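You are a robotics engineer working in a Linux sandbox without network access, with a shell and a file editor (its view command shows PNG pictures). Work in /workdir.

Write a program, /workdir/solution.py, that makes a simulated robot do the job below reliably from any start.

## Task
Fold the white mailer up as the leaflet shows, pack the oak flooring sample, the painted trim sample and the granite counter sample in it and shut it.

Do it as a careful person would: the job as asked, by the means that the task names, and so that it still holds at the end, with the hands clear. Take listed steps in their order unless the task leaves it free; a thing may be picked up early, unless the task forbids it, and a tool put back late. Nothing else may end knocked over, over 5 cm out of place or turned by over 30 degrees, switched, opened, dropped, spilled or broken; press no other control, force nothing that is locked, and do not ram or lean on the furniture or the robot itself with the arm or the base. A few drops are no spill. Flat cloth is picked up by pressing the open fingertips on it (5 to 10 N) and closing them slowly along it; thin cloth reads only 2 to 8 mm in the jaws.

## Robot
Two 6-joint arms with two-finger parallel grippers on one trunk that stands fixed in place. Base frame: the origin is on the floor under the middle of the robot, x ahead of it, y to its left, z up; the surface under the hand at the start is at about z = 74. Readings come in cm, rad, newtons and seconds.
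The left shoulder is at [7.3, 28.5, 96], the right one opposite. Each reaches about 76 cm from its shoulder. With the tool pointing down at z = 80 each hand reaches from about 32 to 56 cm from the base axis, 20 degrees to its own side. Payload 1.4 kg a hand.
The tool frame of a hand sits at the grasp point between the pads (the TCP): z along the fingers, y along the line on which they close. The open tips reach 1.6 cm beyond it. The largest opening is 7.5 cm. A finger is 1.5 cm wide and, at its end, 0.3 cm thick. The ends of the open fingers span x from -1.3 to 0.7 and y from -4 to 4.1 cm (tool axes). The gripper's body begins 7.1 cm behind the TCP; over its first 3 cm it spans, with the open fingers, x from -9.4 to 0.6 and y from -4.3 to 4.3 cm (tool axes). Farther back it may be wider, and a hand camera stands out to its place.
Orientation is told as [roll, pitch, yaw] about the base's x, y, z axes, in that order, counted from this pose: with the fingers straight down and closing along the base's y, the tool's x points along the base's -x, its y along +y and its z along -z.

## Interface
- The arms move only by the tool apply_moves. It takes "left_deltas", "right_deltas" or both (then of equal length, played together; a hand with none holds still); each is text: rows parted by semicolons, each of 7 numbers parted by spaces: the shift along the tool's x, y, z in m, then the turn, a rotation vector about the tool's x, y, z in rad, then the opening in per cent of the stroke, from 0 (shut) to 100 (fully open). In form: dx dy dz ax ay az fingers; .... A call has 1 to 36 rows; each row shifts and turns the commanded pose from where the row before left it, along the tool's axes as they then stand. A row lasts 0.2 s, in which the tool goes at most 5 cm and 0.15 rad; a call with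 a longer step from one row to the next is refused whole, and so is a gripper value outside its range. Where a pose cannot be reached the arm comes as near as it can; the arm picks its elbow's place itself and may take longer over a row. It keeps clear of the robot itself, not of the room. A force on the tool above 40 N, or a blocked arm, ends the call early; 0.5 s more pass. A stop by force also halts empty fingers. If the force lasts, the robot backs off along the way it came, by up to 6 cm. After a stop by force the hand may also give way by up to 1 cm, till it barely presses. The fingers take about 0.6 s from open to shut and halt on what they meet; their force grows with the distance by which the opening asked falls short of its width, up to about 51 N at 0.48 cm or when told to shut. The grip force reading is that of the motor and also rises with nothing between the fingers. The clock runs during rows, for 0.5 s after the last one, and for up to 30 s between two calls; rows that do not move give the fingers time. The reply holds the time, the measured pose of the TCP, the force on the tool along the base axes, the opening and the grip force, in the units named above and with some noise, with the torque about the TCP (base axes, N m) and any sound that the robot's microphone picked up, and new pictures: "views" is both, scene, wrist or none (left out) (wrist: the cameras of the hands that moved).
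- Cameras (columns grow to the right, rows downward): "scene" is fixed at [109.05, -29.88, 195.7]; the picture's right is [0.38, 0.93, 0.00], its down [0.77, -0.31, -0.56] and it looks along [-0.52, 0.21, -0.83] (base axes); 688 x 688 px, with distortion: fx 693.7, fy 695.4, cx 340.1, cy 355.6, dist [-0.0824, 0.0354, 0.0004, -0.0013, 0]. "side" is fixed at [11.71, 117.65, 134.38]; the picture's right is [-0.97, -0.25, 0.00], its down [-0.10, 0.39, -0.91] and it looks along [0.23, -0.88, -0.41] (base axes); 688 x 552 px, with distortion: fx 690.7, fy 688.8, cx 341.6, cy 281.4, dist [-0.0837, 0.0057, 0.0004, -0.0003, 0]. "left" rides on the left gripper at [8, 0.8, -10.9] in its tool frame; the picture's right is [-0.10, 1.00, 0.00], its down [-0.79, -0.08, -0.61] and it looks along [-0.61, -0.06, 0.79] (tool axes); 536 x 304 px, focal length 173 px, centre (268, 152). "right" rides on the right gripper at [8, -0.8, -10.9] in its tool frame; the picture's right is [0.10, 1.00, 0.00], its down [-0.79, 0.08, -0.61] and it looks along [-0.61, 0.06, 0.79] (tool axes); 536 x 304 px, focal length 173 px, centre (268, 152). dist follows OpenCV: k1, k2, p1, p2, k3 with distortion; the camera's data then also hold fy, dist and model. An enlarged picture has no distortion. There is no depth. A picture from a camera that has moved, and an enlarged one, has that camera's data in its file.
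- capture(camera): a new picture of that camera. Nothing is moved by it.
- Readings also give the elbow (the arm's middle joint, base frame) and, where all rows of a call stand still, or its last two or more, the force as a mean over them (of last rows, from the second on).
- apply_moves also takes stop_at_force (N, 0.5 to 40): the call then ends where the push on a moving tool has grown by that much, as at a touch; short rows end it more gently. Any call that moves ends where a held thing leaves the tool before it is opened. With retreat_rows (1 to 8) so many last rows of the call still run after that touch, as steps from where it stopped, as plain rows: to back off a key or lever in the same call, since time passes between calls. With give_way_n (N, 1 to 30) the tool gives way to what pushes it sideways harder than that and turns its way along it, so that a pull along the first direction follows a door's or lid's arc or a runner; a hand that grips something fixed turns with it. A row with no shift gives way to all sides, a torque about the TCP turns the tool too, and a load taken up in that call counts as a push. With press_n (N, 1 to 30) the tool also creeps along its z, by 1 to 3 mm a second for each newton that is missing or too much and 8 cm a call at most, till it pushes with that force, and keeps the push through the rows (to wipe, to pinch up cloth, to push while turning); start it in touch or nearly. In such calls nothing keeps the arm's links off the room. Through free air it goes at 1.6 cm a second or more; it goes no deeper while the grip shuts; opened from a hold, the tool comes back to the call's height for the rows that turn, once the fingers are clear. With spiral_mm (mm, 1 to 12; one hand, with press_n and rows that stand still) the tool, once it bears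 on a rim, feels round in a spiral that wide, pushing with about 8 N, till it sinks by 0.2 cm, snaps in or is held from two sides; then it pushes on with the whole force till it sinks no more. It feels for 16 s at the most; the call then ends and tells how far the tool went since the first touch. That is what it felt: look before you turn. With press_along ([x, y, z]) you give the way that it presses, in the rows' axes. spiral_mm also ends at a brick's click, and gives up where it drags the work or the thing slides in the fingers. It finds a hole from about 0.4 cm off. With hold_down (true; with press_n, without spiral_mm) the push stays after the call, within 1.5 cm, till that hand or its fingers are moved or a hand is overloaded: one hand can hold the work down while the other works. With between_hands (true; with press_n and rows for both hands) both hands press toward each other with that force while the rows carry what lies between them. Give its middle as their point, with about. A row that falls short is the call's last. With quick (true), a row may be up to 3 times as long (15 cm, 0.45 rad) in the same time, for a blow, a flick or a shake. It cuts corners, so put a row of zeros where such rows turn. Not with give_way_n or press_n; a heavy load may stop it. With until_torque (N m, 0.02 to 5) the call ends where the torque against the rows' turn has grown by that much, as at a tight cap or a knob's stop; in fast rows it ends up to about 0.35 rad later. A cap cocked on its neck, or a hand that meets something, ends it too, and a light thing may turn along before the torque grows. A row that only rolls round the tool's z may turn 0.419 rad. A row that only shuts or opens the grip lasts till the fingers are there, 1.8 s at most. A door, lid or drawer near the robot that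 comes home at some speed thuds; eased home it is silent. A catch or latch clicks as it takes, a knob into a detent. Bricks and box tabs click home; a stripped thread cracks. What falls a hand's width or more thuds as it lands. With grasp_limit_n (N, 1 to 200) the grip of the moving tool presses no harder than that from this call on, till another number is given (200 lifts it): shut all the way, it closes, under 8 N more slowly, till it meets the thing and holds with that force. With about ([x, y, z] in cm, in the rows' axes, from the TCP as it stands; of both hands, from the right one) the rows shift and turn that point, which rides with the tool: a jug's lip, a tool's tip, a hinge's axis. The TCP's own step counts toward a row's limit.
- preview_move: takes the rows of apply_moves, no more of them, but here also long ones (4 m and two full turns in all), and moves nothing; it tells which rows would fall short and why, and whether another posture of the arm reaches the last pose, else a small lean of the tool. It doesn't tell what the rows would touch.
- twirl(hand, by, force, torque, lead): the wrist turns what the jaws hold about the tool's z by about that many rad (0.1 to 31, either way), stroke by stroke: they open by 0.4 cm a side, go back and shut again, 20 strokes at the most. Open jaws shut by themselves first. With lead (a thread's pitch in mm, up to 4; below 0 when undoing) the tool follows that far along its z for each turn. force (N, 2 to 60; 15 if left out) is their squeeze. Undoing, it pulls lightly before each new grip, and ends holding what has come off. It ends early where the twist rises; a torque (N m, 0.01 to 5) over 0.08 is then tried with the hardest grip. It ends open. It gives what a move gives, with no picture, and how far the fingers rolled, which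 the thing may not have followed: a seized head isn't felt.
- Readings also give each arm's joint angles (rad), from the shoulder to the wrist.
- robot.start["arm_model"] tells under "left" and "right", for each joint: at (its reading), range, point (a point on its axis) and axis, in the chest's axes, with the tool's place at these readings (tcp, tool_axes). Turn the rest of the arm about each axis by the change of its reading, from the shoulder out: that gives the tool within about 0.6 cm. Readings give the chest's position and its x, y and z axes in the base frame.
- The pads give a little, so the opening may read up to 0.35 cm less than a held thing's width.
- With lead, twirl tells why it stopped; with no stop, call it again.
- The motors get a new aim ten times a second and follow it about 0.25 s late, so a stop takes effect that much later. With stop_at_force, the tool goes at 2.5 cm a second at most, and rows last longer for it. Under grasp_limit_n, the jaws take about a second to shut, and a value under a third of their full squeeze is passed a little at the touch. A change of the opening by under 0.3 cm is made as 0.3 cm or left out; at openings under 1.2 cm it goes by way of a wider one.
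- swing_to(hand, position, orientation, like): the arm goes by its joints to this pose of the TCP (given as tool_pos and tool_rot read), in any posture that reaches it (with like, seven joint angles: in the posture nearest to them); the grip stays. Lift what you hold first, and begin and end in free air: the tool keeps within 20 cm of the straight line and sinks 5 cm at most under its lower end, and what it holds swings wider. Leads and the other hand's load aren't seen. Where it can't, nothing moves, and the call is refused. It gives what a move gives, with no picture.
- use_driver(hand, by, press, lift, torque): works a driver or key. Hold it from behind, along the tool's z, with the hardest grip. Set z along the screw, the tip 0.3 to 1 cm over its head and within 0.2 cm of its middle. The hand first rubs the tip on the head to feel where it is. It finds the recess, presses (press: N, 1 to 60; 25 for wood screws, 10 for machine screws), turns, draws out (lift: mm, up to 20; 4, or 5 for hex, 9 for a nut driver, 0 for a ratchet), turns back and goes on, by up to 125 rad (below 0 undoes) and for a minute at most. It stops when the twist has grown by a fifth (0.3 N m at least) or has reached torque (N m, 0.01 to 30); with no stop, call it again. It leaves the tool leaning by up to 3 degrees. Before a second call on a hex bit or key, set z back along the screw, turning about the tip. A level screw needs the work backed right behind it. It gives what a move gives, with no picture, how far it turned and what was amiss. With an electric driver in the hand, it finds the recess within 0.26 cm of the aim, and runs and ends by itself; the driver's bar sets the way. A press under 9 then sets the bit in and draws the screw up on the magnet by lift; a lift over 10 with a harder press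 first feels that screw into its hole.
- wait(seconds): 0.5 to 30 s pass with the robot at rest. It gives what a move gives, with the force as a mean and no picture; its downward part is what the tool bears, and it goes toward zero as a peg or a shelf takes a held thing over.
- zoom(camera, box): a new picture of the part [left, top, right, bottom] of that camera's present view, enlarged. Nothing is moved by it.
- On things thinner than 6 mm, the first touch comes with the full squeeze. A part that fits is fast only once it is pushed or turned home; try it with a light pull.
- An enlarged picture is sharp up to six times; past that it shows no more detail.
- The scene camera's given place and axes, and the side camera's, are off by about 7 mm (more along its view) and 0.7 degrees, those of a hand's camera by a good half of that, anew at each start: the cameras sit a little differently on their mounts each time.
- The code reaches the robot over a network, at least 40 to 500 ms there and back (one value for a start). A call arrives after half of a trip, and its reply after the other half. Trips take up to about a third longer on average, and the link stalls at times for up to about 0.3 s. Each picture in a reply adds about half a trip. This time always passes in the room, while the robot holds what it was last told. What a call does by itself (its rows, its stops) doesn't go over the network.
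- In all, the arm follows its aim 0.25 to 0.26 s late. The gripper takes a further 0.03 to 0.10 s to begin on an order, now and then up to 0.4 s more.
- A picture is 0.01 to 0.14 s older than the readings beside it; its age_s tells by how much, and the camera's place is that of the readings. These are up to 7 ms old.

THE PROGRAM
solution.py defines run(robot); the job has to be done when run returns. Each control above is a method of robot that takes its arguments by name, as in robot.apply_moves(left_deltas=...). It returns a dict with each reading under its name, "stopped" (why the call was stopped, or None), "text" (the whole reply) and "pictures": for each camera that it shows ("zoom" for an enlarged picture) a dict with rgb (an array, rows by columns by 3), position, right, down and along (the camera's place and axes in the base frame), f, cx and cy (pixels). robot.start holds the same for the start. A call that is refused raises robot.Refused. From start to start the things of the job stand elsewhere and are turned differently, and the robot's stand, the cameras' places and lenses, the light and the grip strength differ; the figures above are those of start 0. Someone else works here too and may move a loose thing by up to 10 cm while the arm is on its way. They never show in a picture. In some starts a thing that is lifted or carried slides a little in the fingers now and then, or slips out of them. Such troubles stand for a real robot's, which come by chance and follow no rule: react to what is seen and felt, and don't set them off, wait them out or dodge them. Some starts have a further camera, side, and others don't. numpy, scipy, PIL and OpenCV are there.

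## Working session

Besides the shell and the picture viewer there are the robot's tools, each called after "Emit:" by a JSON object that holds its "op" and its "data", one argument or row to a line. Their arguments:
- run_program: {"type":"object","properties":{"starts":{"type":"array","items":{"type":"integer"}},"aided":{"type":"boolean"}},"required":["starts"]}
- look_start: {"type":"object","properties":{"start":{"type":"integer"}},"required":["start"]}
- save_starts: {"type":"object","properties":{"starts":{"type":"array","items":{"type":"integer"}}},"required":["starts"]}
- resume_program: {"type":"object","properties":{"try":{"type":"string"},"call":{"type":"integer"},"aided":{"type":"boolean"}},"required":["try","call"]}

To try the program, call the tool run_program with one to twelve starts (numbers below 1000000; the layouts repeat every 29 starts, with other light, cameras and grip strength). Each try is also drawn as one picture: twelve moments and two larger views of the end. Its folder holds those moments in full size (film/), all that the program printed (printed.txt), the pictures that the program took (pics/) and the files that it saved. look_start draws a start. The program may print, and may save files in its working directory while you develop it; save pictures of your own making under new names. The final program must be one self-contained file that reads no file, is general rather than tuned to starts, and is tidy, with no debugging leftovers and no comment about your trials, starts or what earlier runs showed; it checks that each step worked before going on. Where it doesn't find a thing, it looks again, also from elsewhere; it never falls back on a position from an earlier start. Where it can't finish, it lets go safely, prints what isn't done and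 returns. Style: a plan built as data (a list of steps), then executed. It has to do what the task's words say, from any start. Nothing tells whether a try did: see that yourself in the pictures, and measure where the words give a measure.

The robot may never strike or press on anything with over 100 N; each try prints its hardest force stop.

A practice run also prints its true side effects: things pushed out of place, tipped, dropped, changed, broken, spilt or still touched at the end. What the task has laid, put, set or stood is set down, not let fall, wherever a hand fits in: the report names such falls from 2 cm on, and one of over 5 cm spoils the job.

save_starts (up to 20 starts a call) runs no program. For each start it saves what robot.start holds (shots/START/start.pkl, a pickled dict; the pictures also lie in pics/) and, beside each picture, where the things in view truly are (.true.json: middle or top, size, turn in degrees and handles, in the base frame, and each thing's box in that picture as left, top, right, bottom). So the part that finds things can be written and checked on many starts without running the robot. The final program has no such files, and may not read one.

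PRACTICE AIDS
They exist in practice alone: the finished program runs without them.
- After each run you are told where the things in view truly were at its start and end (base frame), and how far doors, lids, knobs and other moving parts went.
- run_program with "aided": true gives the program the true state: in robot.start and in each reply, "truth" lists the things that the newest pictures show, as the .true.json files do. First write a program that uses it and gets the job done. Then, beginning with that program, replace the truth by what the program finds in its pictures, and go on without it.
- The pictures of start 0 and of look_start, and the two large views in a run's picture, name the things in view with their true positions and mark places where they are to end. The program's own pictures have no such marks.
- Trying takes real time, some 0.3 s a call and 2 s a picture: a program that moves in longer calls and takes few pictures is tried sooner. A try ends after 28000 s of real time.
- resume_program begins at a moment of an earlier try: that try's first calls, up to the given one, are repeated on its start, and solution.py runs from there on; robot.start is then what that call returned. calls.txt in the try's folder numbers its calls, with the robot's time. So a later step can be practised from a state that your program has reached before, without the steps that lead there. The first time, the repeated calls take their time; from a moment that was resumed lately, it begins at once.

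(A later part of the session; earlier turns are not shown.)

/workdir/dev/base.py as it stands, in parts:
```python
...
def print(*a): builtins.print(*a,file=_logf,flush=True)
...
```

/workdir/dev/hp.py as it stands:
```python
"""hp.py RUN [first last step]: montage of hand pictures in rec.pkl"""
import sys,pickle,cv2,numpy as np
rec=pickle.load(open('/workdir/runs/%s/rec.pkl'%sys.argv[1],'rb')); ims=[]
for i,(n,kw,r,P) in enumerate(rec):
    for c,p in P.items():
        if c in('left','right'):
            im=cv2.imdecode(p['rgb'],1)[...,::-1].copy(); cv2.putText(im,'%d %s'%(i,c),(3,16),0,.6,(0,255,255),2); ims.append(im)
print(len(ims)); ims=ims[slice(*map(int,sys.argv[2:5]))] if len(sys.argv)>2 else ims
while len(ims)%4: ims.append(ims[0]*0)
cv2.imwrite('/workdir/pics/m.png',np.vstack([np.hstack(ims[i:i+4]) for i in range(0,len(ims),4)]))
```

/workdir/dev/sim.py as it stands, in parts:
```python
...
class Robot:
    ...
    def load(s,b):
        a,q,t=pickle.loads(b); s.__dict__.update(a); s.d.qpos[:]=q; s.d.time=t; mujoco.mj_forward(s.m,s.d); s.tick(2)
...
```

```bash
cd /workdir/dev; cat sim.py
```

```text
"""My own rough stand-in for the robot and the blank, for planning motions."""
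import sys,os; sys.path.insert(0,os.path.dirname(__file__))
import numpy as np, mujoco, cv2, pickle
from scipy.spatial.transform import Rotation as Rot
from scipy.spatial import ConvexHull
from blank import PANELS,CARD
from kin import Kin
R0=np.diag([-1.,1,-1]); rv=lambda v:Rot.from_rotvec(v).as_matrix(); logr=lambda R:Rot.from_matrix(R).as_rotvec()
KP=np.array([70,69,63,15.7,12.8,11.2]); KD=np.array([5,5,5,1.2,1.1,.9]); FR=np.array([.3,.7,.65,.14,.12,.07])
HANDS=('left','right'); SIDE={'left':1,'right':-1}
S=lambda v:' '.join('%.6f'%(x/100) for x in np.ravel(v))
def boxv(x0,x1,y0,y1,z0,z1): return np.array([(x,y,z) for x in(x0,x1) for y in(y0,y1) for z in(z0,z1)],float)
def cyl(a,b,r,n=10):
    a,b=np.array(a,float),np.array(b,float); d=(b-a)/np.linalg.norm(b-a); u=np.cross(d,[.3,.5,.81]); u/=np.linalg.norm(u); v=np.cross(d,u)
    return np.array([p+r*(u*np.cos(t)+v*np.sin(t)) for p in(a,b) for t in np.arange(n)*2*np.pi/n])
SAMPLES={'oak flooring sample':((10,5.4,1.6),.06,(120,62,38)),'painted trim sample':((9,5.4,1.6),.045,(110,140,105)),'granite counter sample':((7.6,5,1.6),.164,(110,100,95))}
GRIPS=('bearL','bearR','innerR')
class World:
    def __init__(s,box,samples,edge=26.,mu_card=.4,mu_pad=1.,mu_fin=1.,mu_table=.35):
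        s.meshes={}; s.col={}; 
        def G(name,v,col,attr=''):
            s.meshes[name]=np.array(v,float); s.col[name]=col; return '<geom name="%s" type="mesh" mesh="%s" %s/>'%(name,name,attr)
        def arm(h):
            k=h[0]; bit,oth=(2,4) if k=='l' else (4,2); A='contype="%d" conaffinity="1" friction="%.2f .003 .0001" priority="2" mass="%%g"'%(bit,mu_fin); D=(45,45,48)
            J=lambda i,ax:'<joint name="%s%d" axis="%s" armature="%g" damping="%g" frictionloss="%g" solreffriction="0.005 1" solimpfriction="0.99 0.999 0.001"/>'%(k,i,ax,.03 if i<3 else .004,KD[i],FR[i])
            fing=''
            for sg,f in((1,'p'),(-1,'n')):
                M=lambda v:np.array(v,float)*[1,sg,1]; th=lambda z:.3+(1.6-z)*.29
                sec=lambda z,x0,y0=.06:[(x0,y0,z),(.55,y0,z),(x0,th(z)*.6,z),(.55,th(z),z)]
                fing+='<body name="%s%s" gravcomp="1"><joint name="%s%s" type="slide" axis="0 %d 0" range="0 .0375" armature="1.5" damping="120" solreflimit=".004 1"/>'%(k,f,k,f,sg)
                fing+=G(k+f+'pad',M([(x,y,z) for y in(0,.1) for x,z in((-.6,1.6),(.55,1.6),(.55,-3),(-2.4,-3),(-2.4,-.3))]),D,(A%.005).replace('%.2f .003'%mu_fin,'%.2f .003'%mu_pad)+' condim="4"')
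                fing+=G(k+f+'blade',M(sec(1.6,-.6)+sec(-2.4,-4.8)+sec(-4.4,-6.8)),D,A%.03)
                fing+=G(k+f+'web',M([(x,y,z) for y in(.06,1.3) for x,z in((-4.8,-2.4),(-9.4,-4.4),(-4.8,-4.4))]),D,A%.01)
                fing+=G(k+f+'base',M(boxv(-9.4,.6,.06,2.1,-5.6,-4.4)),D,A%.03)+'</body>'
            hand=G(k+'rail',boxv(-9.4,.6,-4.3,4.3,-7.8,-5.65),D,A%.2)+G(k+'barrel',cyl((-4.43,0,-7.8),(-4.43,0,-13.5),2.9),D,A%.25)+G(k+'motor',boxv(-9.4,-7.3,-1.4,1.4,-11,-7.8),D,A%.03)
            hand+=G(k+'mast',boxv(-1.6,8.4,-.45+.4*SIDE[h],.45+.4*SIDE[h],-12.6,-11.7),D,A%.01)+G(k+'cam',boxv(-1,1,-1,1,-1,1)@rv([0,.66,0])+[8.65,.85*SIDE[h],-11.75],D,A%.02)
            e=Kin.L2*np.array([-np.sin(Kin.BEND),0,np.cos(Kin.BEND)])
            return ('<body name="%sb0" pos="%s" gravcomp="1">'%(k,S([6,30*SIDE[h],96]))+J(0,'0 0 1')+G(k+'sh',cyl((2,-3,0),(2,3,0),3.4),D,A%.5)+
              '<body pos="%s" gravcomp="1">'%S([2,0,0])+J(1,'0 1 0')+G(k+'up',cyl((0,0,0),(0,0,Kin.L1),3),(200,200,205),A%1)+
              '<body pos="%s" gravcomp="1">'%S([0,0,Kin.L1])+J(2,'0 1 0')+G(k+'fore',cyl((-6,0,2),e,2.7),(200,200,205),A%.8)+G(k+'elb',cyl((0,-3.5,0),(0,3.5,0),3.4),D,A%.2)+
              '<body pos="%s" gravcomp="1">'%S(e)+J(3,'0 1 0')+G(k+'w1',cyl((0,-3.3,0),(0,3.3,0),3),D,A%.3)+G(k+'w2',cyl((2.9,0,Kin.L3),(7,0,Kin.L3),3),D,A%.1)+G(k+'w3',boxv(2,5,-2,2,0,Kin.L3),D,A%.1)+
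              '<body pos="%s" gravcomp="1">'%S([0,0,Kin.L3])+J(4,'1 0 0')+G(k+'w4',cyl((0,0,-2.5),(0,0,3.1),2.9),D,A%.3)+
              '<body name="%stool" pos="%s" gravcomp="1">'%(k,S(Kin.TOOL))+J(5,'0 0 1').replace('<joint','<joint pos="%s"'%S(-Kin.TOOL))+hand+fing+'</body>'*6)
        s.len={}
        def panel(n,o0):
            par,o,ax,poly=PANELS[n]; o=np.array([*o,0.]); p=np.array(poly,float)
            x='<body name="%s" pos="%s">'%(n,S(o-o0))
            if par is None: x='<body name="floor" pos="%s" euler="0 0 %g"><joint type="free" name="floor" armature=".002"/>'%(S([box[0],box[1],74+CARD/2]),np.radians(box[2]))
            else:
                a=np.array(ax,float); on=p[np.abs((p-o[:2])@[-a[1],a[0]])<1e-3]@a; s.len[n]=on.max()-on.min()
                x+='<joint name="%s" axis="%g %g 0" range="-2 %g" armature="%g" damping="%g" stiffness="1" solreflimit=".004 1" solimplimit=".99 .999 .001"/>'%(n,*ax,2.65 if n=='front' else 3.002,2e-5*s.len[n],6e-4*s.len[n])
            if 'ear' in n: p[:,0]=np.sign(p[:,0])*np.maximum(np.abs(p[:,0]),np.where(np.abs(p[:,1])>9.1,5.75,5.75)+.25)
            x+=G(n,[(a-o[0],b-o[1],z) for a,b in p for z in(-CARD/2,CARD/2)],(215,200,180),'density="160" contype="1" conaffinity="7" friction="%g .001 .0001"'%mu_card)
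            return x+''.join(panel(c,o) for c in PANELS if PANELS[c][0]==n)+'</body>'
        body=arm('left')+arm('right')+panel('floor',np.zeros(3))
        for n,(x,y,yaw,*z) in samples.items():
            d,m,c=SAMPLES[n]; k=n.split()[0]; body+='<body name="%s" pos="%s" euler="0 0 %g"><freejoint name="%s"/>'%(k,S([x,y,74.8+sum(z)]),np.radians(yaw),k)+G(k,boxv(-1,1,-1,1,-1,1)*d/2,c,'mass="%g" contype="1" conaffinity="7" friction=".45 .002 .0001"'%m)+'</body>'
        st='<geom name="table" type="box" pos="%s" size="%s" contype="1" conaffinity="7" priority="1" friction="%g .001 .0001"/>'%(S([edge+45,-5,72]),S([45,62,2]),mu_table); s.meshes['table']=boxv(-45,45,-62,62,-2,2); s.col['table']=(205,145,80)
        st+=G('beam',boxv(-5,13,-38,38,85,91.5),(30,30,33),'contype="1" conaffinity="1"')+G('leaflet',[(edge+47+dx+t,y,z) for dx,z in((0,74),(9,100)) for t in(0,.5) for y in(0,45)],(220,215,205),'contype="1" conaffinity="7"')
        ex=''.join('<exclude body1="%s" body2="%s"/>'%(a+k,b+k) for k in'LR' for a,b in(('outer','inner'),))+''.join('<exclude body1="floor" body2="inner%s"/>'%k for k in 'LR')
        xml='<mujoco><compiler angle="radian"/><option timestep=".002" integrator="implicitfast" cone="elliptic" impratio="20"><flag multiccd="enable"/></option><default><geom solref=".005 1" solimp=".99 .999 .0003"/></default><asset>'+''.join('<mesh name="%s" vertex="%s"/>'%(n,S(v)) for n,v in s.meshes.items() if n!='table')+'</asset><worldbody>'+st+body+'</worldbody><contact>'+ex+'</contact><equality>'+''.join('<joint joint1="%sp" joint2="%sn" solref=".004 1" solimp=".99 .999 .001"/>'%(k,k) for k in'lr')+''.join('<weld name="%s%s" body1="%stool" body2="%s" active="false" solref=".005 1" solimp=".9999 .9999 .001" torquescale=".3"/>'%(k,n,k,n) for k in 'lr' for n in GRIPS)+'</equality></mujoco>'
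        s.m=m=mujoco.MjModel.from_xml_string(xml); s.d=mujoco.MjData(m); s.faces={}
        for n,v in s.meshes.items():
            h=ConvexHull(v); F={}
            for e,t in zip(h.equations,h.simplices): F.setdefault(tuple(np.round(e,3)),set()).update(t)
            out=[]
            for e,idx in F.items():
                p=v[list(idx)]; c=p.mean(0); u=(p[0]-c); w=np.cross(e[:3],u); out.append((np.array(e[:3]),p[np.argsort(np.arctan2((p-c)@w,(p-c)@u))]))
            s.faces[n]=out
    def pose(s,n):
        g=s.m.geom(n)
        if n=='table': return s.d.geom_xpos[g.id]*100,np.eye(3)
        b=g.bodyid[0]; return s.d.xpos[b]*100,s.d.xmat[b].reshape(3,3)
    def draw(s,pos,C,f,W,H,cx=None,cy=None,lines=True):
        cx=W/2 if cx is None else cx; cy=H/2 if cy is None else cy
        im=np.zeros((H,W,3),'u1'); im[:]=(120,100,85); zb=np.zeros((H,W),'f4'); L=np.array([.35,.25,.9])
        for n,F in s.faces.items():
            p,R=s.pose(n); A=C.T@R; t=C.T@(p-pos)
            for nr,v in F:
                q=v@A.T+t; nc=A@nr; d=nc@q[0]
                if d>=-1e-4 or q[:,2].max()<1.5: continue
                if q[:,2].min()<1.5:
                    o=[]
                    for a,b in zip(q,np.roll(q,-1,0)):
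                        if a[2]>=1.5: o.append(a)
                        if (a[2]-1.5)*(b[2]-1.5)<0: o.append(a+(b-a)*(1.5-a[2])/(b[2]-a[2]))
                    q=np.array(o)
                u=q[:,:2]/q[:,2:]*f+[cx,cy]; x0,y0=np.maximum(np.floor(u.min(0)),0).astype(int); x1,y1=np.minimum(np.ceil(u.max(0))+1,[W,H]).astype(int)
                if x1<=x0 or y1<=y0: continue
                mk=np.zeros((y1-y0,x1-x0),'u1'); pts=np.round((u-[x0,y0])*16).astype('i4'); cv2.fillConvexPoly(mk,pts,1,8,4)
                if lines: cv2.polylines(mk,[pts],True,2,1,8,4)
                iz=(nc[0]*(np.arange(x0,x1)-cx)[None]/f+nc[1]*(np.arange(y0,y1)-cy)[:,None]/f+nc[2])/d; iz=np.minimum(iz,1/q[:,2].min())
                k=(mk>0)&(iz>zb[y0:y1,x0:x1]); zb[y0:y1,x0:x1][k]=iz[k]; c=np.array(s.col[n],float)
                if n in PANELS and abs(nr[2])<.5: c=np.array([95.,65,40])
                if lines and c[0]<50: c=c*2.2 if n[0]=='l' else c*[2.6,2,2]
                c=c*(.62+.38*((R@nr)@L))
                im[y0:y1,x0:x1][k]=c; im[y0:y1,x0:x1][k&(mk==2)]=c*.55
        return im
class Refused(Exception): pass
class Robot:
    Refused=Refused
    def __init__(s,box=(38,0,0),samples=None,edge=26.,seed=0,err=0.,crease=.75,pics=False,**kw):
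        if samples is None: samples={'oak flooring sample':(48,36,30),'painted trim sample':(52,-35,100),'granite counter sample':(38,-38,10)}
        s.w=World(box,samples,edge,**kw); s.m,s.d=m,d=s.w.m,s.w.d; i=m.joint('floor').dofadr[0]; m.dof_armature[i:i+3]=.15; m.dof_armature[i+3:i+6]=.001; mujoco.mj_setConst(m,d); s.rng=rng=np.random.default_rng(seed); s.K={h:Kin(SIDE[h]) for h in HANDS}; s.names=list(samples); s.pics=pics
        s.qi={h:np.array([m.joint(h[0]+str(i)).qposadr[0] for i in range(6)]) for h in HANDS}; s.vi={h:np.array([m.joint(h[0]+str(i)).dofadr[0] for i in range(6)]) for h in HANDS}
        s.fq={h:[m.joint(h[0]+f).qposadr[0] for f in'pn'] for h in HANDS}; s.fv={h:[m.joint(h[0]+f).dofadr[0] for f in'pn'] for h in HANDS}
        s.off={h:err*rng.normal(size=6)*np.radians([.3,.3,.4,.8,.6,.8]) for h in HANDS}; s.mount={h:(err*rng.normal(size=3)*.2,err*rng.normal(size=3)*.004) for h in HANDS}
        s.cmd={'left':(np.array([27,0.,95]),R0),'right':(np.array([27,-28.,99]),R0)}; s.aim={h:s.K[h].ik(*s.cmd[h])[0] for h in HANDS}; s.servo={h:s.aim[h].copy() for h in HANDS}
        s.g={h:7.5 for h in HANDS}; s.gs=dict(s.g); s.lim={h:35. for h in HANDS}
        for h in HANDS: d.qpos[s.qi[h]]=s.aim[h]+s.off[h]; d.qpos[s.fq[h]]=.0375
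        s.cn=list(s.w.len); s.cj=np.array([m.joint(n).id for n in s.cn]); s.cq=m.jnt_qposadr[s.cj]; s.cl=np.array([s.w.len[n] for n in s.cn]); n=len(s.cn)
        s.org=np.zeros(n); s.sg=np.ones(n); s.set=np.zeros(n); s.emax=np.zeros(n); s.Mc=crease; s.locked=set(); s.sounds=[]; s.film=[]; s.every=0; s.hits={}; s.near={}; s.calls=0
        s.own={h:[m.geom(g).id for g in s.w.meshes if g[0]==h[0] and m.geom(g).contype[0] in(2,4) and g[1:] not in('sh','up','elb','ppad','npad')] for h in HANDS}
        mujoco.mj_forward(m,d); s.tick(10); s.start=s.reply('both')
    STATE='cmd aim servo g gs lim org sg set emax locked'.split()
    def save(s): return pickle.dumps(({k:getattr(s,k) for k in s.STATE},s.d.qpos.copy(),s.d.time))
    def load(s,b):
        a,q,t=pickle.loads(b); s.__dict__.update(a); s.d.qpos[:]=q; s.d.time=t; mujoco.mj_forward(s.m,s.d); s.tick(2)
    def angles(s): return dict(zip(s.cn,np.degrees(s.d.qpos[s.cq])))
    def tick(s,n=1):
        m,d=s.m,s.d
        for _ in range(n):
            th=np.degrees(d.qpos[s.cq]); rest=s.org+s.sg*s.set; fl=s.sg*(th-rest)<-8; s.org[fl]=rest[fl]; s.sg[fl]*=-1; s.set[fl]=0
            e=s.sg*(th-s.org); s.set=np.where(e>8,np.maximum(s.set,np.minimum(.5*e-1,e-8)),s.set); s.set+=np.where((e>8)&(s.set<.6*e),(.6*e-s.set)*.02/4,0); s.emax=np.maximum(s.emax,np.abs(th))
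            k=s.Mc*s.cl/np.maximum(10,.5*s.emax)*57.3/100; rest=s.org+s.sg*s.set; A=dict(zip(s.cn,th))
            for c in'LR':
                if c not in s.locked and A['outer'+c]>82 and A['top'+c]+A['inner'+c]+A['outer'+c]>265 and A['top'+c]>75: s.locked.add(c); s.sounds.append('click, click')
                if c in s.locked:
                    for n in('outer','top','inner'): i=s.cn.index(n+c); k[i]=4; rest[i]=90
            m.jnt_stiffness[s.cj]=k; m.qpos_spring[s.cq]=np.radians(rest)
            for h in HANDS: s.servo[h]+=(s.aim[h]-s.servo[h])*.14; s.gs[h]+=np.clip(s.g[h]-s.gs[h],-.25,.25)
            for h in HANDS:
                w=d.qpos[s.fq[h]].sum()*100
                for n in GRIPS:
                    e=m.equality(h[0]+n).id
                    if s.gs[h]>.4: d.eq_active[e]=0
                    elif not d.eq_active[e] and .2<w<.4 and s.gs[h]<.01 and s.lim[h]>20:
                        T=s.touching()
                        if T.get((h[0]+'ppad',n),0)>10 and T.get((h[0]+'npad',n),0)>10:
                            a,b=m.body(h[0]+'tool').id,m.body(n).id; Ra,Rb=d.xmat[a].reshape(3,3),d.xmat[b].reshape(3,3)
                            m.eq_data[e,:3]=Rb.T@(d.xpos[a]-d.xpos[b]); m.eq_data[e,3:6]=0; m.eq_data[e,6:10]=np.roll(Rot.from_matrix(Ra.T@Rb).as_quat(),1); d.eq_active[e]=1
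            welded={h:any(d.eq_active[m.equality(h[0]+n).id] for n in GRIPS) for h in HANDS}
            for _ in range(5):
                for h in HANDS:
                    d.qfrc_applied[s.vi[h]]=KP*(s.servo[h]+s.off[h]-d.qpos[s.qi[h]]); w=d.qpos[s.fq[h]].sum()*100
                    d.qfrc_applied[s.fv[h]]=np.clip(106*(s.gs[h]-w-(.5 if s.gs[h]<.01 else 0)),-(3 if welded[h] else s.lim[h]),51)
                mujoco.mj_step(m,d,2)
            if s.every and int(d.time/s.every)!=int((d.time-.02)/s.every): s.snap()
    def snap(s,tag=''): s.film.append((s.d.time,tag,s.d.qpos.copy()))
    def touching(s):
        out={}; f=np.zeros(6)
        for i,c in enumerate(s.d.contact):
            a,b=(s.m.geom(g).name for g in c.geom); ra,rb=(s.m.geom_contype[g]>1 for g in c.geom)
            if ra or rb or 'leaflet' in(a,b) or 'beam' in(a,b):
                mujoco.mj_contactForce(s.m,s.d,i,f); k=(a,b) if ra else (b,a); out[k]=out.get(k,0)+f[0]
        return out
    def gap(s,moving=HANDS):
        '''smallest gaps: hand-hand, hand-elbow, hand-beam; a moving arm at its commanded pose, the other as it stands'''
        best={'hh':(6,'',''),'el':(16,'',''),'beam':(6,'','')}; B=s.m.geom('beam').id; X=s.d.geom_xpos; rb=s.m.geom_rbound; q0=s.d.qpos.copy()
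        for h in (*moving,None):
            s.d.qpos[:]=q0
            if h: s.d.qpos[s.qi[h]]=s.aim[h]
            mujoco.mj_kinematics(s.m,s.d)
            P=[('hh',a,b) for a in s.own['left'] for b in s.own['right']]+[('beam',a,B) for k in HANDS for a in s.own[k]]+[('el',a,s.m.geom(o+n).id) for k,o in zip(HANDS,'rl') for a in s.own[k] for n in('up','elb') if s.m.geom(a).name[1:]!='fore']
            for lo,k,a,b in sorted((((X[a][0]-rb[a])*100-13 if b==B else (np.linalg.norm(X[a]-X[b])-rb[a]-rb[b])*100),k,a,b) for k,a,b in P):
                if lo<best[k][0]:
                    x=s.dist(s.m.geom(a).name,s.m.geom(b).name)
                    if x<best[k][0]: best[k]=(float(round(x,1)),s.m.geom(a).name,s.m.geom(b).name)
        return best
    def dist(s,a,b):
        from scipy.optimize import nnls
        A,B=(s.w.meshes[n]@s.w.pose(n)[1].T+s.w.pose(n)[0] for n in(a,b)); c=A.mean(0); M=np.vstack([np.hstack([(A-c).T,(c-B).T]),1e3*np.r_[np.ones(len(A)),np.zeros(len(B))],1e3*np.r_[np.zeros(len(A)),np.ones(len(B))]])
        return nnls(M,np.array([0,0,0,1e3,1e3]))[1]
    def read(s,h): q=s.d.qpos[s.qi[h]]-s.off[h]; return q,*s.K[h].fk(q)
    def force(s,h):
        q,p,R=s.read(h); J=s.K[h].jac(q,p); J[:3]/=100; t=KP*(s.servo[h]-q)-KD*s.d.qvel[s.vi[h]]; return -np.linalg.solve(J@J.T+1e-4*np.eye(6),J@t)
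    def truth(s):
        p,R=s.w.pose('floor'); T=[{'name':'white mailer','centre':list(p),'yaw':np.degrees(np.arctan2(R[1,0],R[0,0]))-90,'tilt':np.degrees(np.arccos(min(1,R[2,2])))}]
        N={'fear':'front ear','bear':'back ear','outer':'outer wall','top':'wall top','inner':'inner wall','wing':'lid wing','front':'front wall','back':'back wall','lid':'lid','tuck':'tuck flap'}
        for n,a in s.angles().items(): T.append({'name':'white mailer '+(N[n] if n in N else {'L':'left ','R':'right '}[n[-1]]+N[n[:-1]]),'now':a})
        for n in s.names: p,R=s.w.pose(n.split()[0]); T.append({'name':n,'centre':list(p),'yaw':np.degrees(np.arctan2(R[1,0],R[0,0])),'size':SAMPLES[n][0]})
        return T
    def camera(s,name):
        if name in HANDS:
            k=SIDE[name]; c=np.array([8,.8*k,-10.9]); C=np.array([[-.1*k,1,0],[-.79,-.08*k,-.61],[-.61,-.06*k,.79]]).T; C=Rot.from_matrix(C).as_matrix()
            _,p,R=s.read(name); pt,Rt=s.w.pose(name[0]+'rail'); dp,dr=s.mount[name]; nom=(p+R@c,R@C); tr=(pt+Rt@(c+dp),Rt@rv(dr)@C); f,W,H=173,536,304
        else:
            pos=np.array([20,95,140.]); al=np.array([40,0,74])-pos; al/=np.linalg.norm(al); r=np.cross(al,[0,0,1]); r/=np.linalg.norm(r); nom=tr=(pos,np.c_[r,np.cross(al,r),al]); f,W,H=690,688,552
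        return nom,tr,f,W,H
    def picture(s,name,box=None):
        nom,tr,f,W,H=s.camera(name); cx,cy=W/2,H/2
        if box is not None: k=min(W/(box[2]-box[0]),H/(box[3]-box[1])); f*=k; cx=(cx-box[0])*k; cy=(cy-box[1])*k; W,H=int((box[2]-box[0])*k),int((box[3]-box[1])*k)
        rgb=cv2.resize(s.w.draw(*tr,2*f,2*W,2*H,2*cx+.5,2*cy+.5,False),(W,H),interpolation=cv2.INTER_AREA) if s.pics else np.zeros((H,W,3),'u1')
        return dict(rgb=rgb,position=nom[0],right=nom[1][:,0],down=nom[1][:,1],along=nom[1][:,2],f=f,cx=cx,cy=cy)
    def reply(s,views=None,stopped=None,**ex):
        s.calls+=1; r={'t':round(s.d.time,1),'stopped':stopped,'heard':', '.join(s.sounds),'text':' '.join(s.sounds)+''.join('\n%s: %s short by 0.3 cm'%x for x in ex.items()),'pictures':{},'truth':s.truth(),**ex}; s.sounds=[]
        for h in HANDS:
            q,p,R=s.read(h); F=s.force(h); k=-SIDE[h]; w=s.d.qpos[s.fq[h]].sum()*100
            r.update({h+'_tool_pos':list(np.round(p,2)),h+'_tool_rot':list(Rot.from_matrix(R@R0).as_euler('xyz')),h+'_force':[round(float(x),1) for x in F[:3]],h+'_wrist_torque':list(F[3:]),h+'_gripper_width':round(float(w),2),h+'_gripper_force':float(abs(s.d.qfrc_applied[s.fv[h][0]])),h+'_joint angles':[k*q[0],q[1],0,q[2],q[3],k*q[4]+np.pi/2,k*q[5]]})
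        for c in{'both':('scene','side','left','right'),'scene':('scene','side'),'wrist':HANDS}.get(views,()): r['pictures'][c]=s.picture(c)
        return r
    def apply_moves(s,left_deltas=None,right_deltas=None,views=None,stop_at_force=None,grasp_limit_n=None,quick=False):
        rows={h:np.array([r.split() for r in t.split(';')],float) for h,t in(('left',left_deltas),('right',right_deltas)) if t}; n=len(next(iter(rows.values()))); k=3 if quick else 1
        for h,r in rows.items():
            if len(r)!=n or n>36 or np.linalg.norm(r[:,:3],axis=1).max()>.0501*k or np.linalg.norm(r[:,3:6],axis=1).max()>.1501*k or r[:,6].min()<0 or r[:,6].max()>100: raise Refused('bad rows')
            if grasp_limit_n: s.lim[h]=min(35,grasp_limit_n)
        s.tick(12); ex={}; stopped=None; F0={h:s.force(h)[:3] for h in rows}
        for i in range(n):
            a={h:s.cmd[h] for h in rows}; N=10
            if stop_at_force: N=max(10,int(max(np.linalg.norm(r[i,:3]) for r in rows.values())*100/2.5/.02))
            for j in range(1,N+1):
                for h,r in rows.items():
                    p,R=a[h]; p=p+R@r[i,:3]*100*j/N; R=R@rv(r[i,3:6]*j/N); q,mg=s.K[h].ik(p,R); s.cmd[h]=(p,R); s.g[h]=r[i,6]*.075
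                    if mg<0: ex[h+' hand out of reach, approached as far as the arm can']='row %d q %s margin %.2f'%(i+1,np.round(q,2),mg); q=np.clip(q,s.K[h].lo,s.K[h].hi)
                    s.aim[h]=q
                s.tick()
                if j%5==0:
                    for h in rows:
                        F=s.force(h)[:3]; u=a[h][1]@rows[h][i,:3]; u=u/(np.linalg.norm(u)+1e-9)
                        if np.linalg.norm(F)>46 or (stop_at_force and -(F-F0[h])@u>stop_at_force): stopped='force %s %.0f'%(h,np.linalg.norm(F))
                    if stopped: break
            for k,v in s.touching().items(): s.hits[k]=max(s.hits.get(k,0),v)
            for k,g in (s.gap(tuple(rows)) if os.environ.get('GAP','1')=='1' else {}).items():
                if g[1] and g[0]<s.near.get(k,(99,))[0]: s.near[k]=(*g,round(s.d.time,1))
            if ex: break
            if stopped:
                for h in rows: s.cmd[h]=s.read(h)[1:]; s.aim[h]=s.read(h)[0]
                break
            if all(np.abs(r[i,:6]).max()<1e-7 for r in rows.values()):
                for _ in range(40):
                    if all(abs(s.g[h]-s.gs[h])<.01 for h in rows): break
                    s.tick()
        for h in rows:
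            if any(k.startswith(h) for k in ex): s.cmd[h]=s.K[h].fk(s.aim[h])
        s.tick(25); return s.reply(views,stopped,**ex)
    def wait(s,seconds): s.tick(int(seconds/.02)); return s.reply()
    def capture(s,camera): s.tick(10); r={k:v for k,v in s.reply().items() if not k.startswith(HANDS)}; r['pictures'][camera]=s.picture(camera); return r
    def zoom(s,camera,box): s.tick(10); r={k:v for k,v in s.reply().items() if not k.startswith(HANDS)}; r['pictures']['zoom']=s.picture(camera,box); return r
    def sheet(s,views=((-60,25),),cols=4,size=420,span=44,film=None,at=(0,0,6),out='/workdir/pics/m.png'):
        q0=s.d.qpos.copy(); ims=[]
        for t,tag,q in film or s.film:
            s.d.qpos[:]=q; mujoco.mj_kinematics(s.m,s.d); p,R=s.w.pose('floor'); c=p+R@np.array(at,float)
            for az,el in views:
                az,el=np.radians([az,el]); al=-np.array([-np.cos(az)*np.cos(el),-np.sin(az)*np.cos(el),np.sin(el)]); r=np.cross(al,[0,0,1]); r/=np.linalg.norm(r)
                keep=s.w.faces; s.w.faces={k:v for k,v in keep.items() if k not in('beam','leaflet') and k[1:] not in('sh','up','elb','fore')}
                im=s.w.draw(c-150*al,np.c_[r,np.cross(al,r),al],size*150/span,size,int(size*.8))[...,::-1].copy(); s.w.faces=keep
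                cv2.putText(im,'%.1f %s'%(t,tag),(3,14),0,.5,(0,255,255),1); ims.append(im)
        while len(ims)%cols: ims.append(ims[0]*0)
        cv2.imwrite(out,np.vstack([np.hstack(ims[i:i+cols]) for i in range(0,len(ims),cols)])); s.d.qpos[:]=q0; mujoco.mj_forward(s.m,s.d)
if __name__=='__main__':
    import time; r=Robot(pics=True); t=time.time(); r.wait(5); print('5s in',time.time()-t,r.d.ncon,r.reply()['left_tool_pos']); r.snap(); r.sheet(views=((-60,25),(0,40)),cols=2,size=700,span=90)
    t=time.time(); r.capture('left'); print(time.time()-t)
```

```bash
cd /workdir; for d in runs/0[1-3]*; do if [ -f $d/rec.pkl ]; then python3 - <<EOF
import pickle
rec=pickle.load(open('$d/rec.pkl','rb'))
import collections
c=collections.Counter(k for n,kw,r,P in rec for k in P)
print('$d',len(rec),dict(c), 't',[r.get('t') for n,kw,r,P in rec if 't' in r][-1])
EOF
fi; done 2>&1 | awk '{printf "%s | ", $0; if (NR%1==0) print ""}' | tail -32; cat dev/fithand.py | head -60
```

```text
runs/019_start6 75 {'scene': 1, 'right': 14, 'left': 14, 'side': 1} t 132.4 | 
runs/019_start7 82 {'scene': 1, 'right': 13, 'left': 13, 'side': 1} t 139.8 | 
runs/019_start9 82 {'scene': 1, 'right': 15, 'left': 15, 'side': 1} t 128.0 | 
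runs/020_start24 6 {'scene': 1, 'right': 2, 'left': 2, 'side': 1} t 7.7 | 
runs/020_start25 6 {'scene': 1, 'right': 2, 'left': 2, 'side': 1} t 8.3 | 
runs/020_start28 6 {'scene': 1, 'right': 2, 'left': 2, 'side': 1} t 7.6 | 
runs/021_start24 252 {'scene': 2, 'right': 57, 'left': 37, 'side': 1} t 378.3 | 
runs/021_start25 250 {'scene': 2, 'right': 54, 'left': 37, 'side': 1} t 304.1 | 
runs/021_start28 6 {'scene': 1, 'right': 2, 'left': 2, 'side': 1} t 7.6 | 
runs/022_start13 97 {'scene': 1, 'right': 16, 'left': 16, 'side': 1} t 143.3 | 
runs/022_start2 101 {'scene': 1, 'right': 18, 'left': 18, 'side': 1} t 184.5 | 
runs/022_start24 65 {'scene': 1, 'right': 12, 'left': 12, 'side': 1} t 106.7 | 
runs/022_start25 70 {'scene': 1, 'right': 12, 'left': 12, 'side': 1} t 105.1 | 
runs/022_start9 105 {'scene': 1, 'right': 17, 'left': 17, 'side': 1} t 158.3 | 
runs/023_start2 152 {'scene': 2, 'right': 28, 'left': 28, 'side': 1} t 300.9 | 
runs/023_start24 59 {'scene': 1, 'right': 11, 'left': 11, 'side': 1} t 121.0 | 
runs/023_start25 130 {'scene': 2, 'right': 24, 'left': 24, 'side': 1} t 203.9 | 
runs/023_start9 135 {'scene': 2, 'right': 25, 'left': 25, 'side': 1} t 207.8 | 
runs/024_start25 3 {} t 185.3 | 
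runs/025_start25 17 {'side': 1, 'left': 3, 'right': 3} t 195.4 | 
runs/026_start25 28 {'side': 1, 'left': 4, 'right': 4} t 202.2 | 
runs/027_start25 28 {'side': 1, 'left': 4, 'right': 4} t 201.9 | 
runs/028_start25 29 {'side': 1, 'left': 1, 'right': 1, 'scene': 1} t 221.8 | 
runs/029_start25 24 {'side': 1, 'left': 1, 'right': 1} t 123.7 | 
runs/030_start25 103 {'side': 1, 'left': 15, 'right': 15, 'scene': 1} t 215.8 | 
runs/031_start25 46 {'side': 1, 'left': 20, 'right': 1, 'scene': 1} t 241.7 | 
runs/032_start25 193 {'side': 1, 'left': 24, 'right': 24, 'scene': 4} t 419.4 | 
runs/033_start25 56 {'side': 1, 'left': 7, 'right': 7, 'scene': 2} t 423.0 | 
runs/034_start25 61 {'side': 1, 'left': 7, 'right': 7, 'scene': 2} t 433.1 | 
runs/035_start25 49 {'side': 1, 'left': 5, 'right': 5, 'scene': 2} t 431.3 | 
runs/036_start25 49 {'side': 1, 'left': 5, 'right': 5, 'scene': 2} t 430.9 | 
runs/037_start25 34 {'side': 1, 'left': 3, 'right': 3, 'scene': 1} t 441.8 | 
import sys; sys.path.insert(0,'dev')
from blank import *
from kin import Kin
import cv2,pickle
from scipy.ndimage import map_coordinates
from scipy.optimize import least_squares
np.set_printoptions(suppress=True,precision=2,linewidth=170)
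polys=[np.array(p[3]) for p in PANELS.values()]
def inside(q): return np.array([any(cv2.pointPolygonTest(p.astype('f4'),tuple(map(float,x)),False)>=0 for p in polys) for x in q])
pts=[];nrm=[]
for p in polys:
    s=np.sign(cv2.contourArea(p.astype('f4'),True))
    for a,b in zip(p,np.roll(p,-1,0)):
        L=np.linalg.norm(b-a); n=int(L/.5)
        if n<1: continue
        d=(b-a)/L; o=s*np.array([d[1],-d[0]]); q=a+np.outer((np.arange(n)+.5)/n,b-a); k=~inside(q+.7*o)
        pts+=list(q[k]); nrm+=[o]*k.sum()
pts=np.c_[pts,np.full(len(pts),.3)]; nrm=np.c_[nrm,np.zeros(len(nrm))]
def fit(pic,c,yaw):
    Rb=rv([0,0,yaw]); P=pts@Rb.T+c; N=nrm@Rb.T
    im=cv2.GaussianBlur(pic['rgb'].astype('f4'),(0,0),.6)+4; ch=np.log(im[...,2]/im[...,0]); dark=im[...,0]<62
    f=np.clip((ch+.85)/.45,0,1)*~dark; bad=cv2.dilate(cv2.morphologyEx(dark.astype('u1'),cv2.MORPH_OPEN,np.ones((4,4))),np.ones((5,5))).astype('f4')
    C0=np.array([pic['right'],pic['down'],pic['along']]).T; p0=np.array(pic['position'])
    def pr(x,P):
        q=(P-p0-x[:3])@(rv(x[3:])@C0); return q[:,:2]/np.maximum(q[:,2:],1)*pic['f']+[pic['cx'],pic['cy']]
    x=np.zeros(6)
    for rng in(22,16,10,6,4,3,2.5):
        u=pr(x,P); T=np.cross(N,[0,0,1]); t=pr(x,P+.05*T)-u; t/=np.linalg.norm(t,axis=1,keepdims=True)+1e-9; n=np.c_[-t[:,1],t[:,0]]; n*=np.sign(((pr(x,P+.05*N)-u)*n).sum(1))[:,None]
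        s=np.arange(-rng,rng+.01,.25); sm=lambda I,o:map_coordinates(I,[u[:,1,None]+n[:,1,None]*(s+o),u[:,0,None]+n[:,0,None]*(s+o)],order=1,cval=np.nan)
        g=np.nan_to_num((sm(f,-1)-sm(f,1))*(sm(bad,0)<.1))*np.exp(-.3*(s/rng)**2); k=g.argmax(1); ok=g.max(1)>.25; tgt=u+n*s[k][:,None]
        r=least_squares(lambda x:np.r_[((pr(x,P[ok])-tgt[ok])*n[ok]).sum(1),x[:3]*.3,x[3:]*4],x,loss='cauchy',f_scale=max(.4,rng/6)); x=r.x
    return x,ok.sum(),np.median(np.abs(r.fun)),pr(x,P)[ok]
if __name__=='__main__':
    D=pickle.load(open('runs/009_start10/pics.pkl','rb')); ims=[]; out=[]
    for h,pic,q,pose,w in D:
        x,n,e,u=fit(pic,np.array([38.4,-13.7,74]),np.radians(2))
        p,R=pose; dR=rv(x[3:]); tip=np.array(pic['position'])+x[:3]+dR@(p-pic['position'])
        K=Kin(1 if h=='left' else -1); qq=K.of_reading(q); J=K.jac(qq,p)
        print(h[0],n,'%.2f'%e,'dtcp',tip-p,'rot',np.degrees(x[3:]),'rot tool',np.degrees(R.T@x[3:]),'dq',np.degrees(np.linalg.solve(J,np.r_[tip-p,x[3:]])))
        out.append((h,qq,p,R,tip-p,x[3:],x[:3],np.array(pic['position'])))
        im=pic['rgb'][...,::-1].copy()
        for a in u: cv2.circle(im,tuple(np.round(a).astype(int)),1,(0,0,255),-1)
        ims.append(im)
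    pickle.dump(out,open('/tmp/hand.pkl','wb'))
    cv2.imwrite('pics/m.png',np.vstack([np.hstack(ims[i:i+4]) for i in range(0,16,4)]))
```

```bash
cd /workdir; python3 dev/hp.py 023_start25 0 32 2; python3 - <<EOF
import pickle
rec=pickle.load(open('/workdir/runs/023_start25/rec.pkl','rb'))
for t in rec[0][2]['truth']: print(t)
print([k for k in rec[0][2]])
EOF
```

```text
48
{'name': 'white mailer', 'centre': [39.4, 3.9, 74.1], 'size': [18.6, 10.8, 0.3], 'yaw': -99.0, 'tilt': 0, 'foot_top_z': [74.0, 74.3]}
{'name': 'oak flooring sample', 'centre': [41.2, 39.4, 74.8], 'size': [10.0, 5.4, 1.6], 'yaw': 143.0, 'tilt': 0, 'foot_top_z': [74.0, 75.6]}
{'name': 'white mailer inside', 'top': [39.8, 3.9, 74.3], 'size': [14.2, 8.1], 'yaw': -99.0}
{'name': 'painted trim sample', 'centre': [52.7, -32.2, 74.8], 'size': [9.0, 5.4, 1.6], 'yaw': 8.0, 'tilt': 0, 'foot_top_z': [74.0, 75.6]}
{'name': 'granite counter sample', 'centre': [55.7, -18.2, 74.8], 'size': [7.6, 5.0, 1.6], 'yaw': 105.0, 'tilt': 0, 'foot_top_z': [74.0, 75.6]}
{'name': 'white mailer left front ear', 'centre': [32.4, 16.5, 74.1], 'handles': [[33.0, 18.2, 74.1]], 'moves': 'turns', 'axis': [0.99, -0.15, 0.0], 'pivot': [31.8, 14.1, 74.1], 'now': -0.0, 'shut_open': [90.0, 0.0]}
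{'name': 'white mailer front wall', 'centre': [30.6, 5.2, 74.1], 'moves': 'turns', 'axis': [0.15, 0.99, 0.0], 'pivot': [34.1, 4.7, 74.1], 'now': 0.0, 'shut_open': [90.0, 0.0]}
{'name': 'white mailer left outer wall', 'centre': [41.3, 16.7, 74.1], 'moves': 'turns', 'axis': [0.99, -0.15, 0.0], 'pivot': [40.8, 13.1, 74.1], 'now': -0.0, 'shut_open': [90.0, 0.0]}
{'name': 'white mailer left wall top', 'centre': [41.9, 20.5, 74.1], 'moves': 'turns', 'axis': [0.99, -0.15, 0.0], 'pivot': [41.8, 20.2, 74.1], 'now': 0.0, 'shut_open': [90.0, 0.0]}
{'name': 'white mailer left inner wall', 'centre': [42.5, 24.3, 74.1], 'handles': [[42.9, 27.0, 74.1]], 'moves': 'turns', 'axis': [0.99, -0.15, 0.0], 'pivot': [41.9, 20.8, 74.1], 'now': 0.0, 'shut_open': [90.0, 0.0]}
{'name': 'white mailer right front ear', 'centre': [29.0, -6.0, 74.1], 'handles': [[29.1, -7.9, 74.1]], 'moves': 'turns', 'axis': [-0.99, 0.15, 0.0], 'pivot': [29.2, -3.6, 74.1], 'now': -0.0, 'shut_open': [90.0, 0.0]}
{'name': 'white mailer left back ear', 'centre': [49.8, 13.9, 74.1], 'handles': [[49.7, 15.7, 74.1]], 'moves': 'turns', 'axis': [0.99, -0.15, 0.0], 'pivot': [49.7, 11.5, 74.1], 'now': 0.0, 'shut_open': [90.0, 0.0]}
{'name': 'white mailer back wall', 'centre': [48.3, 2.6, 74.1], 'moves': 'turns', 'axis': [-0.15, -0.99, 0.0], 'pivot': [44.8, 3.1, 74.1], 'now': -0.0, 'shut_open': [90.0, 0.0]}
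{'name': 'white mailer right outer wall', 'centre': [37.5, -8.8, 74.1], 'moves': 'turns', 'axis': [-0.99, 0.15, 0.0], 'pivot': [38.0, -5.3, 74.1], 'now': -0.0, 'shut_open': [90.0, 0.0]}
{'name': 'white mailer right wall top', 'centre': [36.9, -12.7, 74.1], 'moves': 'turns', 'axis': [-0.99, 0.15, 0.0], 'pivot': [37.0, -12.3, 74.1], 'now': 0.0, 'shut_open': [90.0, 0.0]}
{'name': 'white mailer right back ear', 'centre': [46.4, -8.7, 74.1], 'handles': [[45.8, -10.4, 74.1]], 'moves': 'turns', 'axis': [-0.99, 0.15, 0.0], 'pivot': [47.0, -6.3, 74.1], 'now': 0.0, 'shut_open': [90.0, 0.0]}
['stopped', 'text', 't', 'left_tool_pos', 'left_tool_rot', 'left_force', 'left_wrist_torque', 'left_gripper_width', 'left_gripper_force', 'left_joint angles', 'left_elbow', 'right_tool_pos', 'right_tool_rot', 'right_force', 'right_wrist_torque', 'right_gripper_width', 'right_gripper_force', 'right_joint angles', 'right_elbow', 'chest position', 'chest axes', 'truth', 'arm_model']
```

View /workdir/pics/m.png

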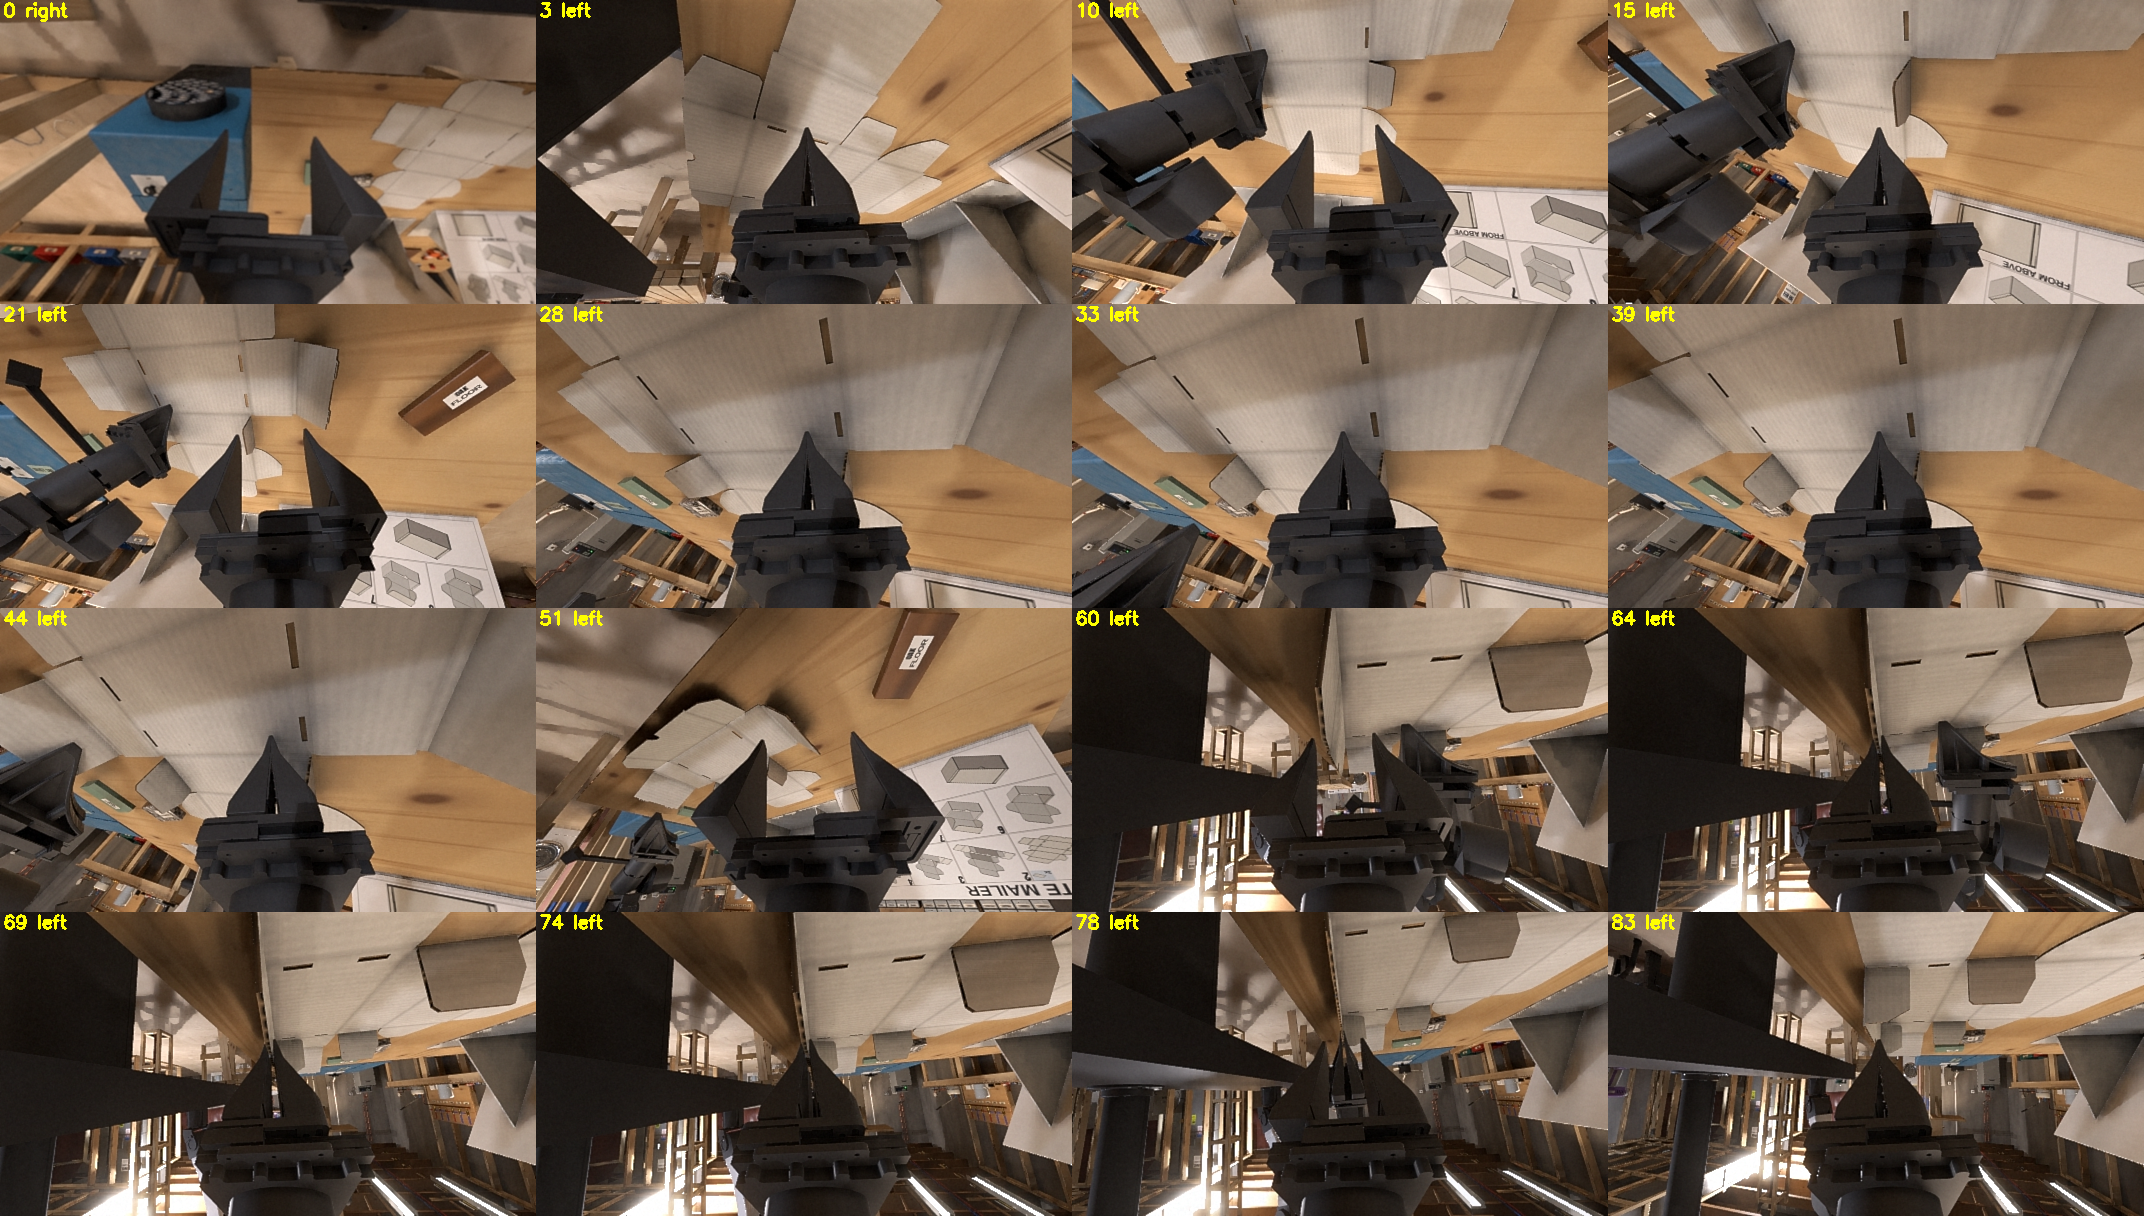

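```bash
cd /workdir; ls runs/023_start25/pics | head -20; cat runs/023_start25/pics/$(ls runs/023_start25/pics | grep zoom.json | head -1); echo; head -20 runs/023_start25/calls.txt | cut -c1-150; python3 - <<EOF
import pickle,numpy as np,cv2
ims=[]
for s in range(0,24):
    st=pickle.load(open('/workdir/shots/%d/start.pkl'%s,'rb'))
    for c in('left','right'):
        ims.append(cv2.resize(st['pictures'][c]['rgb'][118:168,205:331,::-1],None,fx=2,fy=2,interpolation=cv2.INTER_NEAREST))
cv2.imwrite('pics/m.png',np.vstack([np.hstack(ims[i:i+6]) for i in range(0,48,6)]))
print({k:v for k,v in st['pictures']['left'].items() if k!='rgb'}); print({k:v for k,v in st['pictures']['scene'].items() if k!='rgb'})
EOF
```

```text
000_left.json
000_left.png
000_right.json
000_right.png
000_scene.json
000_scene.png
000_side.json
000_side.png
004_left.json
004_left.png
005_right.json
005_right.png
006_zoom.json
006_zoom.png
013_left.json
013_left.png
014_right.json
014_right.png
015_zoom.json
015_zoom.png
{"position": [-23.44, 152.59, 153.33], "right": [-0.8725, -0.4887, 0.0], "down": [-0.2027, 0.362, -0.9099], "along": [0.4446, -0.7938, -0.4149], "f": 2518.8, "cx": 89.0, "cy": 247.8, "age_s": 0.127}
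1 5.1 s apply_moves
2 8.7 s apply_moves
3 8.8 s capture
4 8.9 s capture
5 9.1 s zoom
6 12.6 s apply_moves
7 14.5 s apply_moves
8 16.5 s apply_moves
9 23.3 s apply_moves
10 23.4 s capture
11 23.6 s capture
12 23.7 s zoom
13 25.4 s apply_moves
14 31.5 s apply_moves
15 31.6 s capture
16 31.7 s capture
17 31.9 s zoom
18 34.0 s apply_moves
19 36.0 s apply_moves
20 42.8 s apply_moves
{'position': array([ 24.16,   9.38, 106.09]), 'right': array([ 0.099 ,  0.9951, -0.008 ]), 'down': array([ 0.7865, -0.0733,  0.6132]), 'along': array([ 0.6095, -0.067 , -0.7899]), 'f': 172.9, 'cx': 268.0, 'cy': 152.0, 'age_s': 0.015}
{'position': array([ 35.12,  75.53, 149.56]), 'right': array([-0.9693, -0.2458,  0.    ]), 'down': array([-0.1586,  0.6254, -0.764 ]), 'along': array([ 0.1878, -0.7406, -0.6452]), 'f': 603.2, 'cx': 340.1, 'cy': 355.6, 'fy': 604.7, 'dist': array([-0.0824,  0.0354,  0.0004, -0.0013,  0.    ]), 'model': 'radial', 'age_s': 0.118}
```

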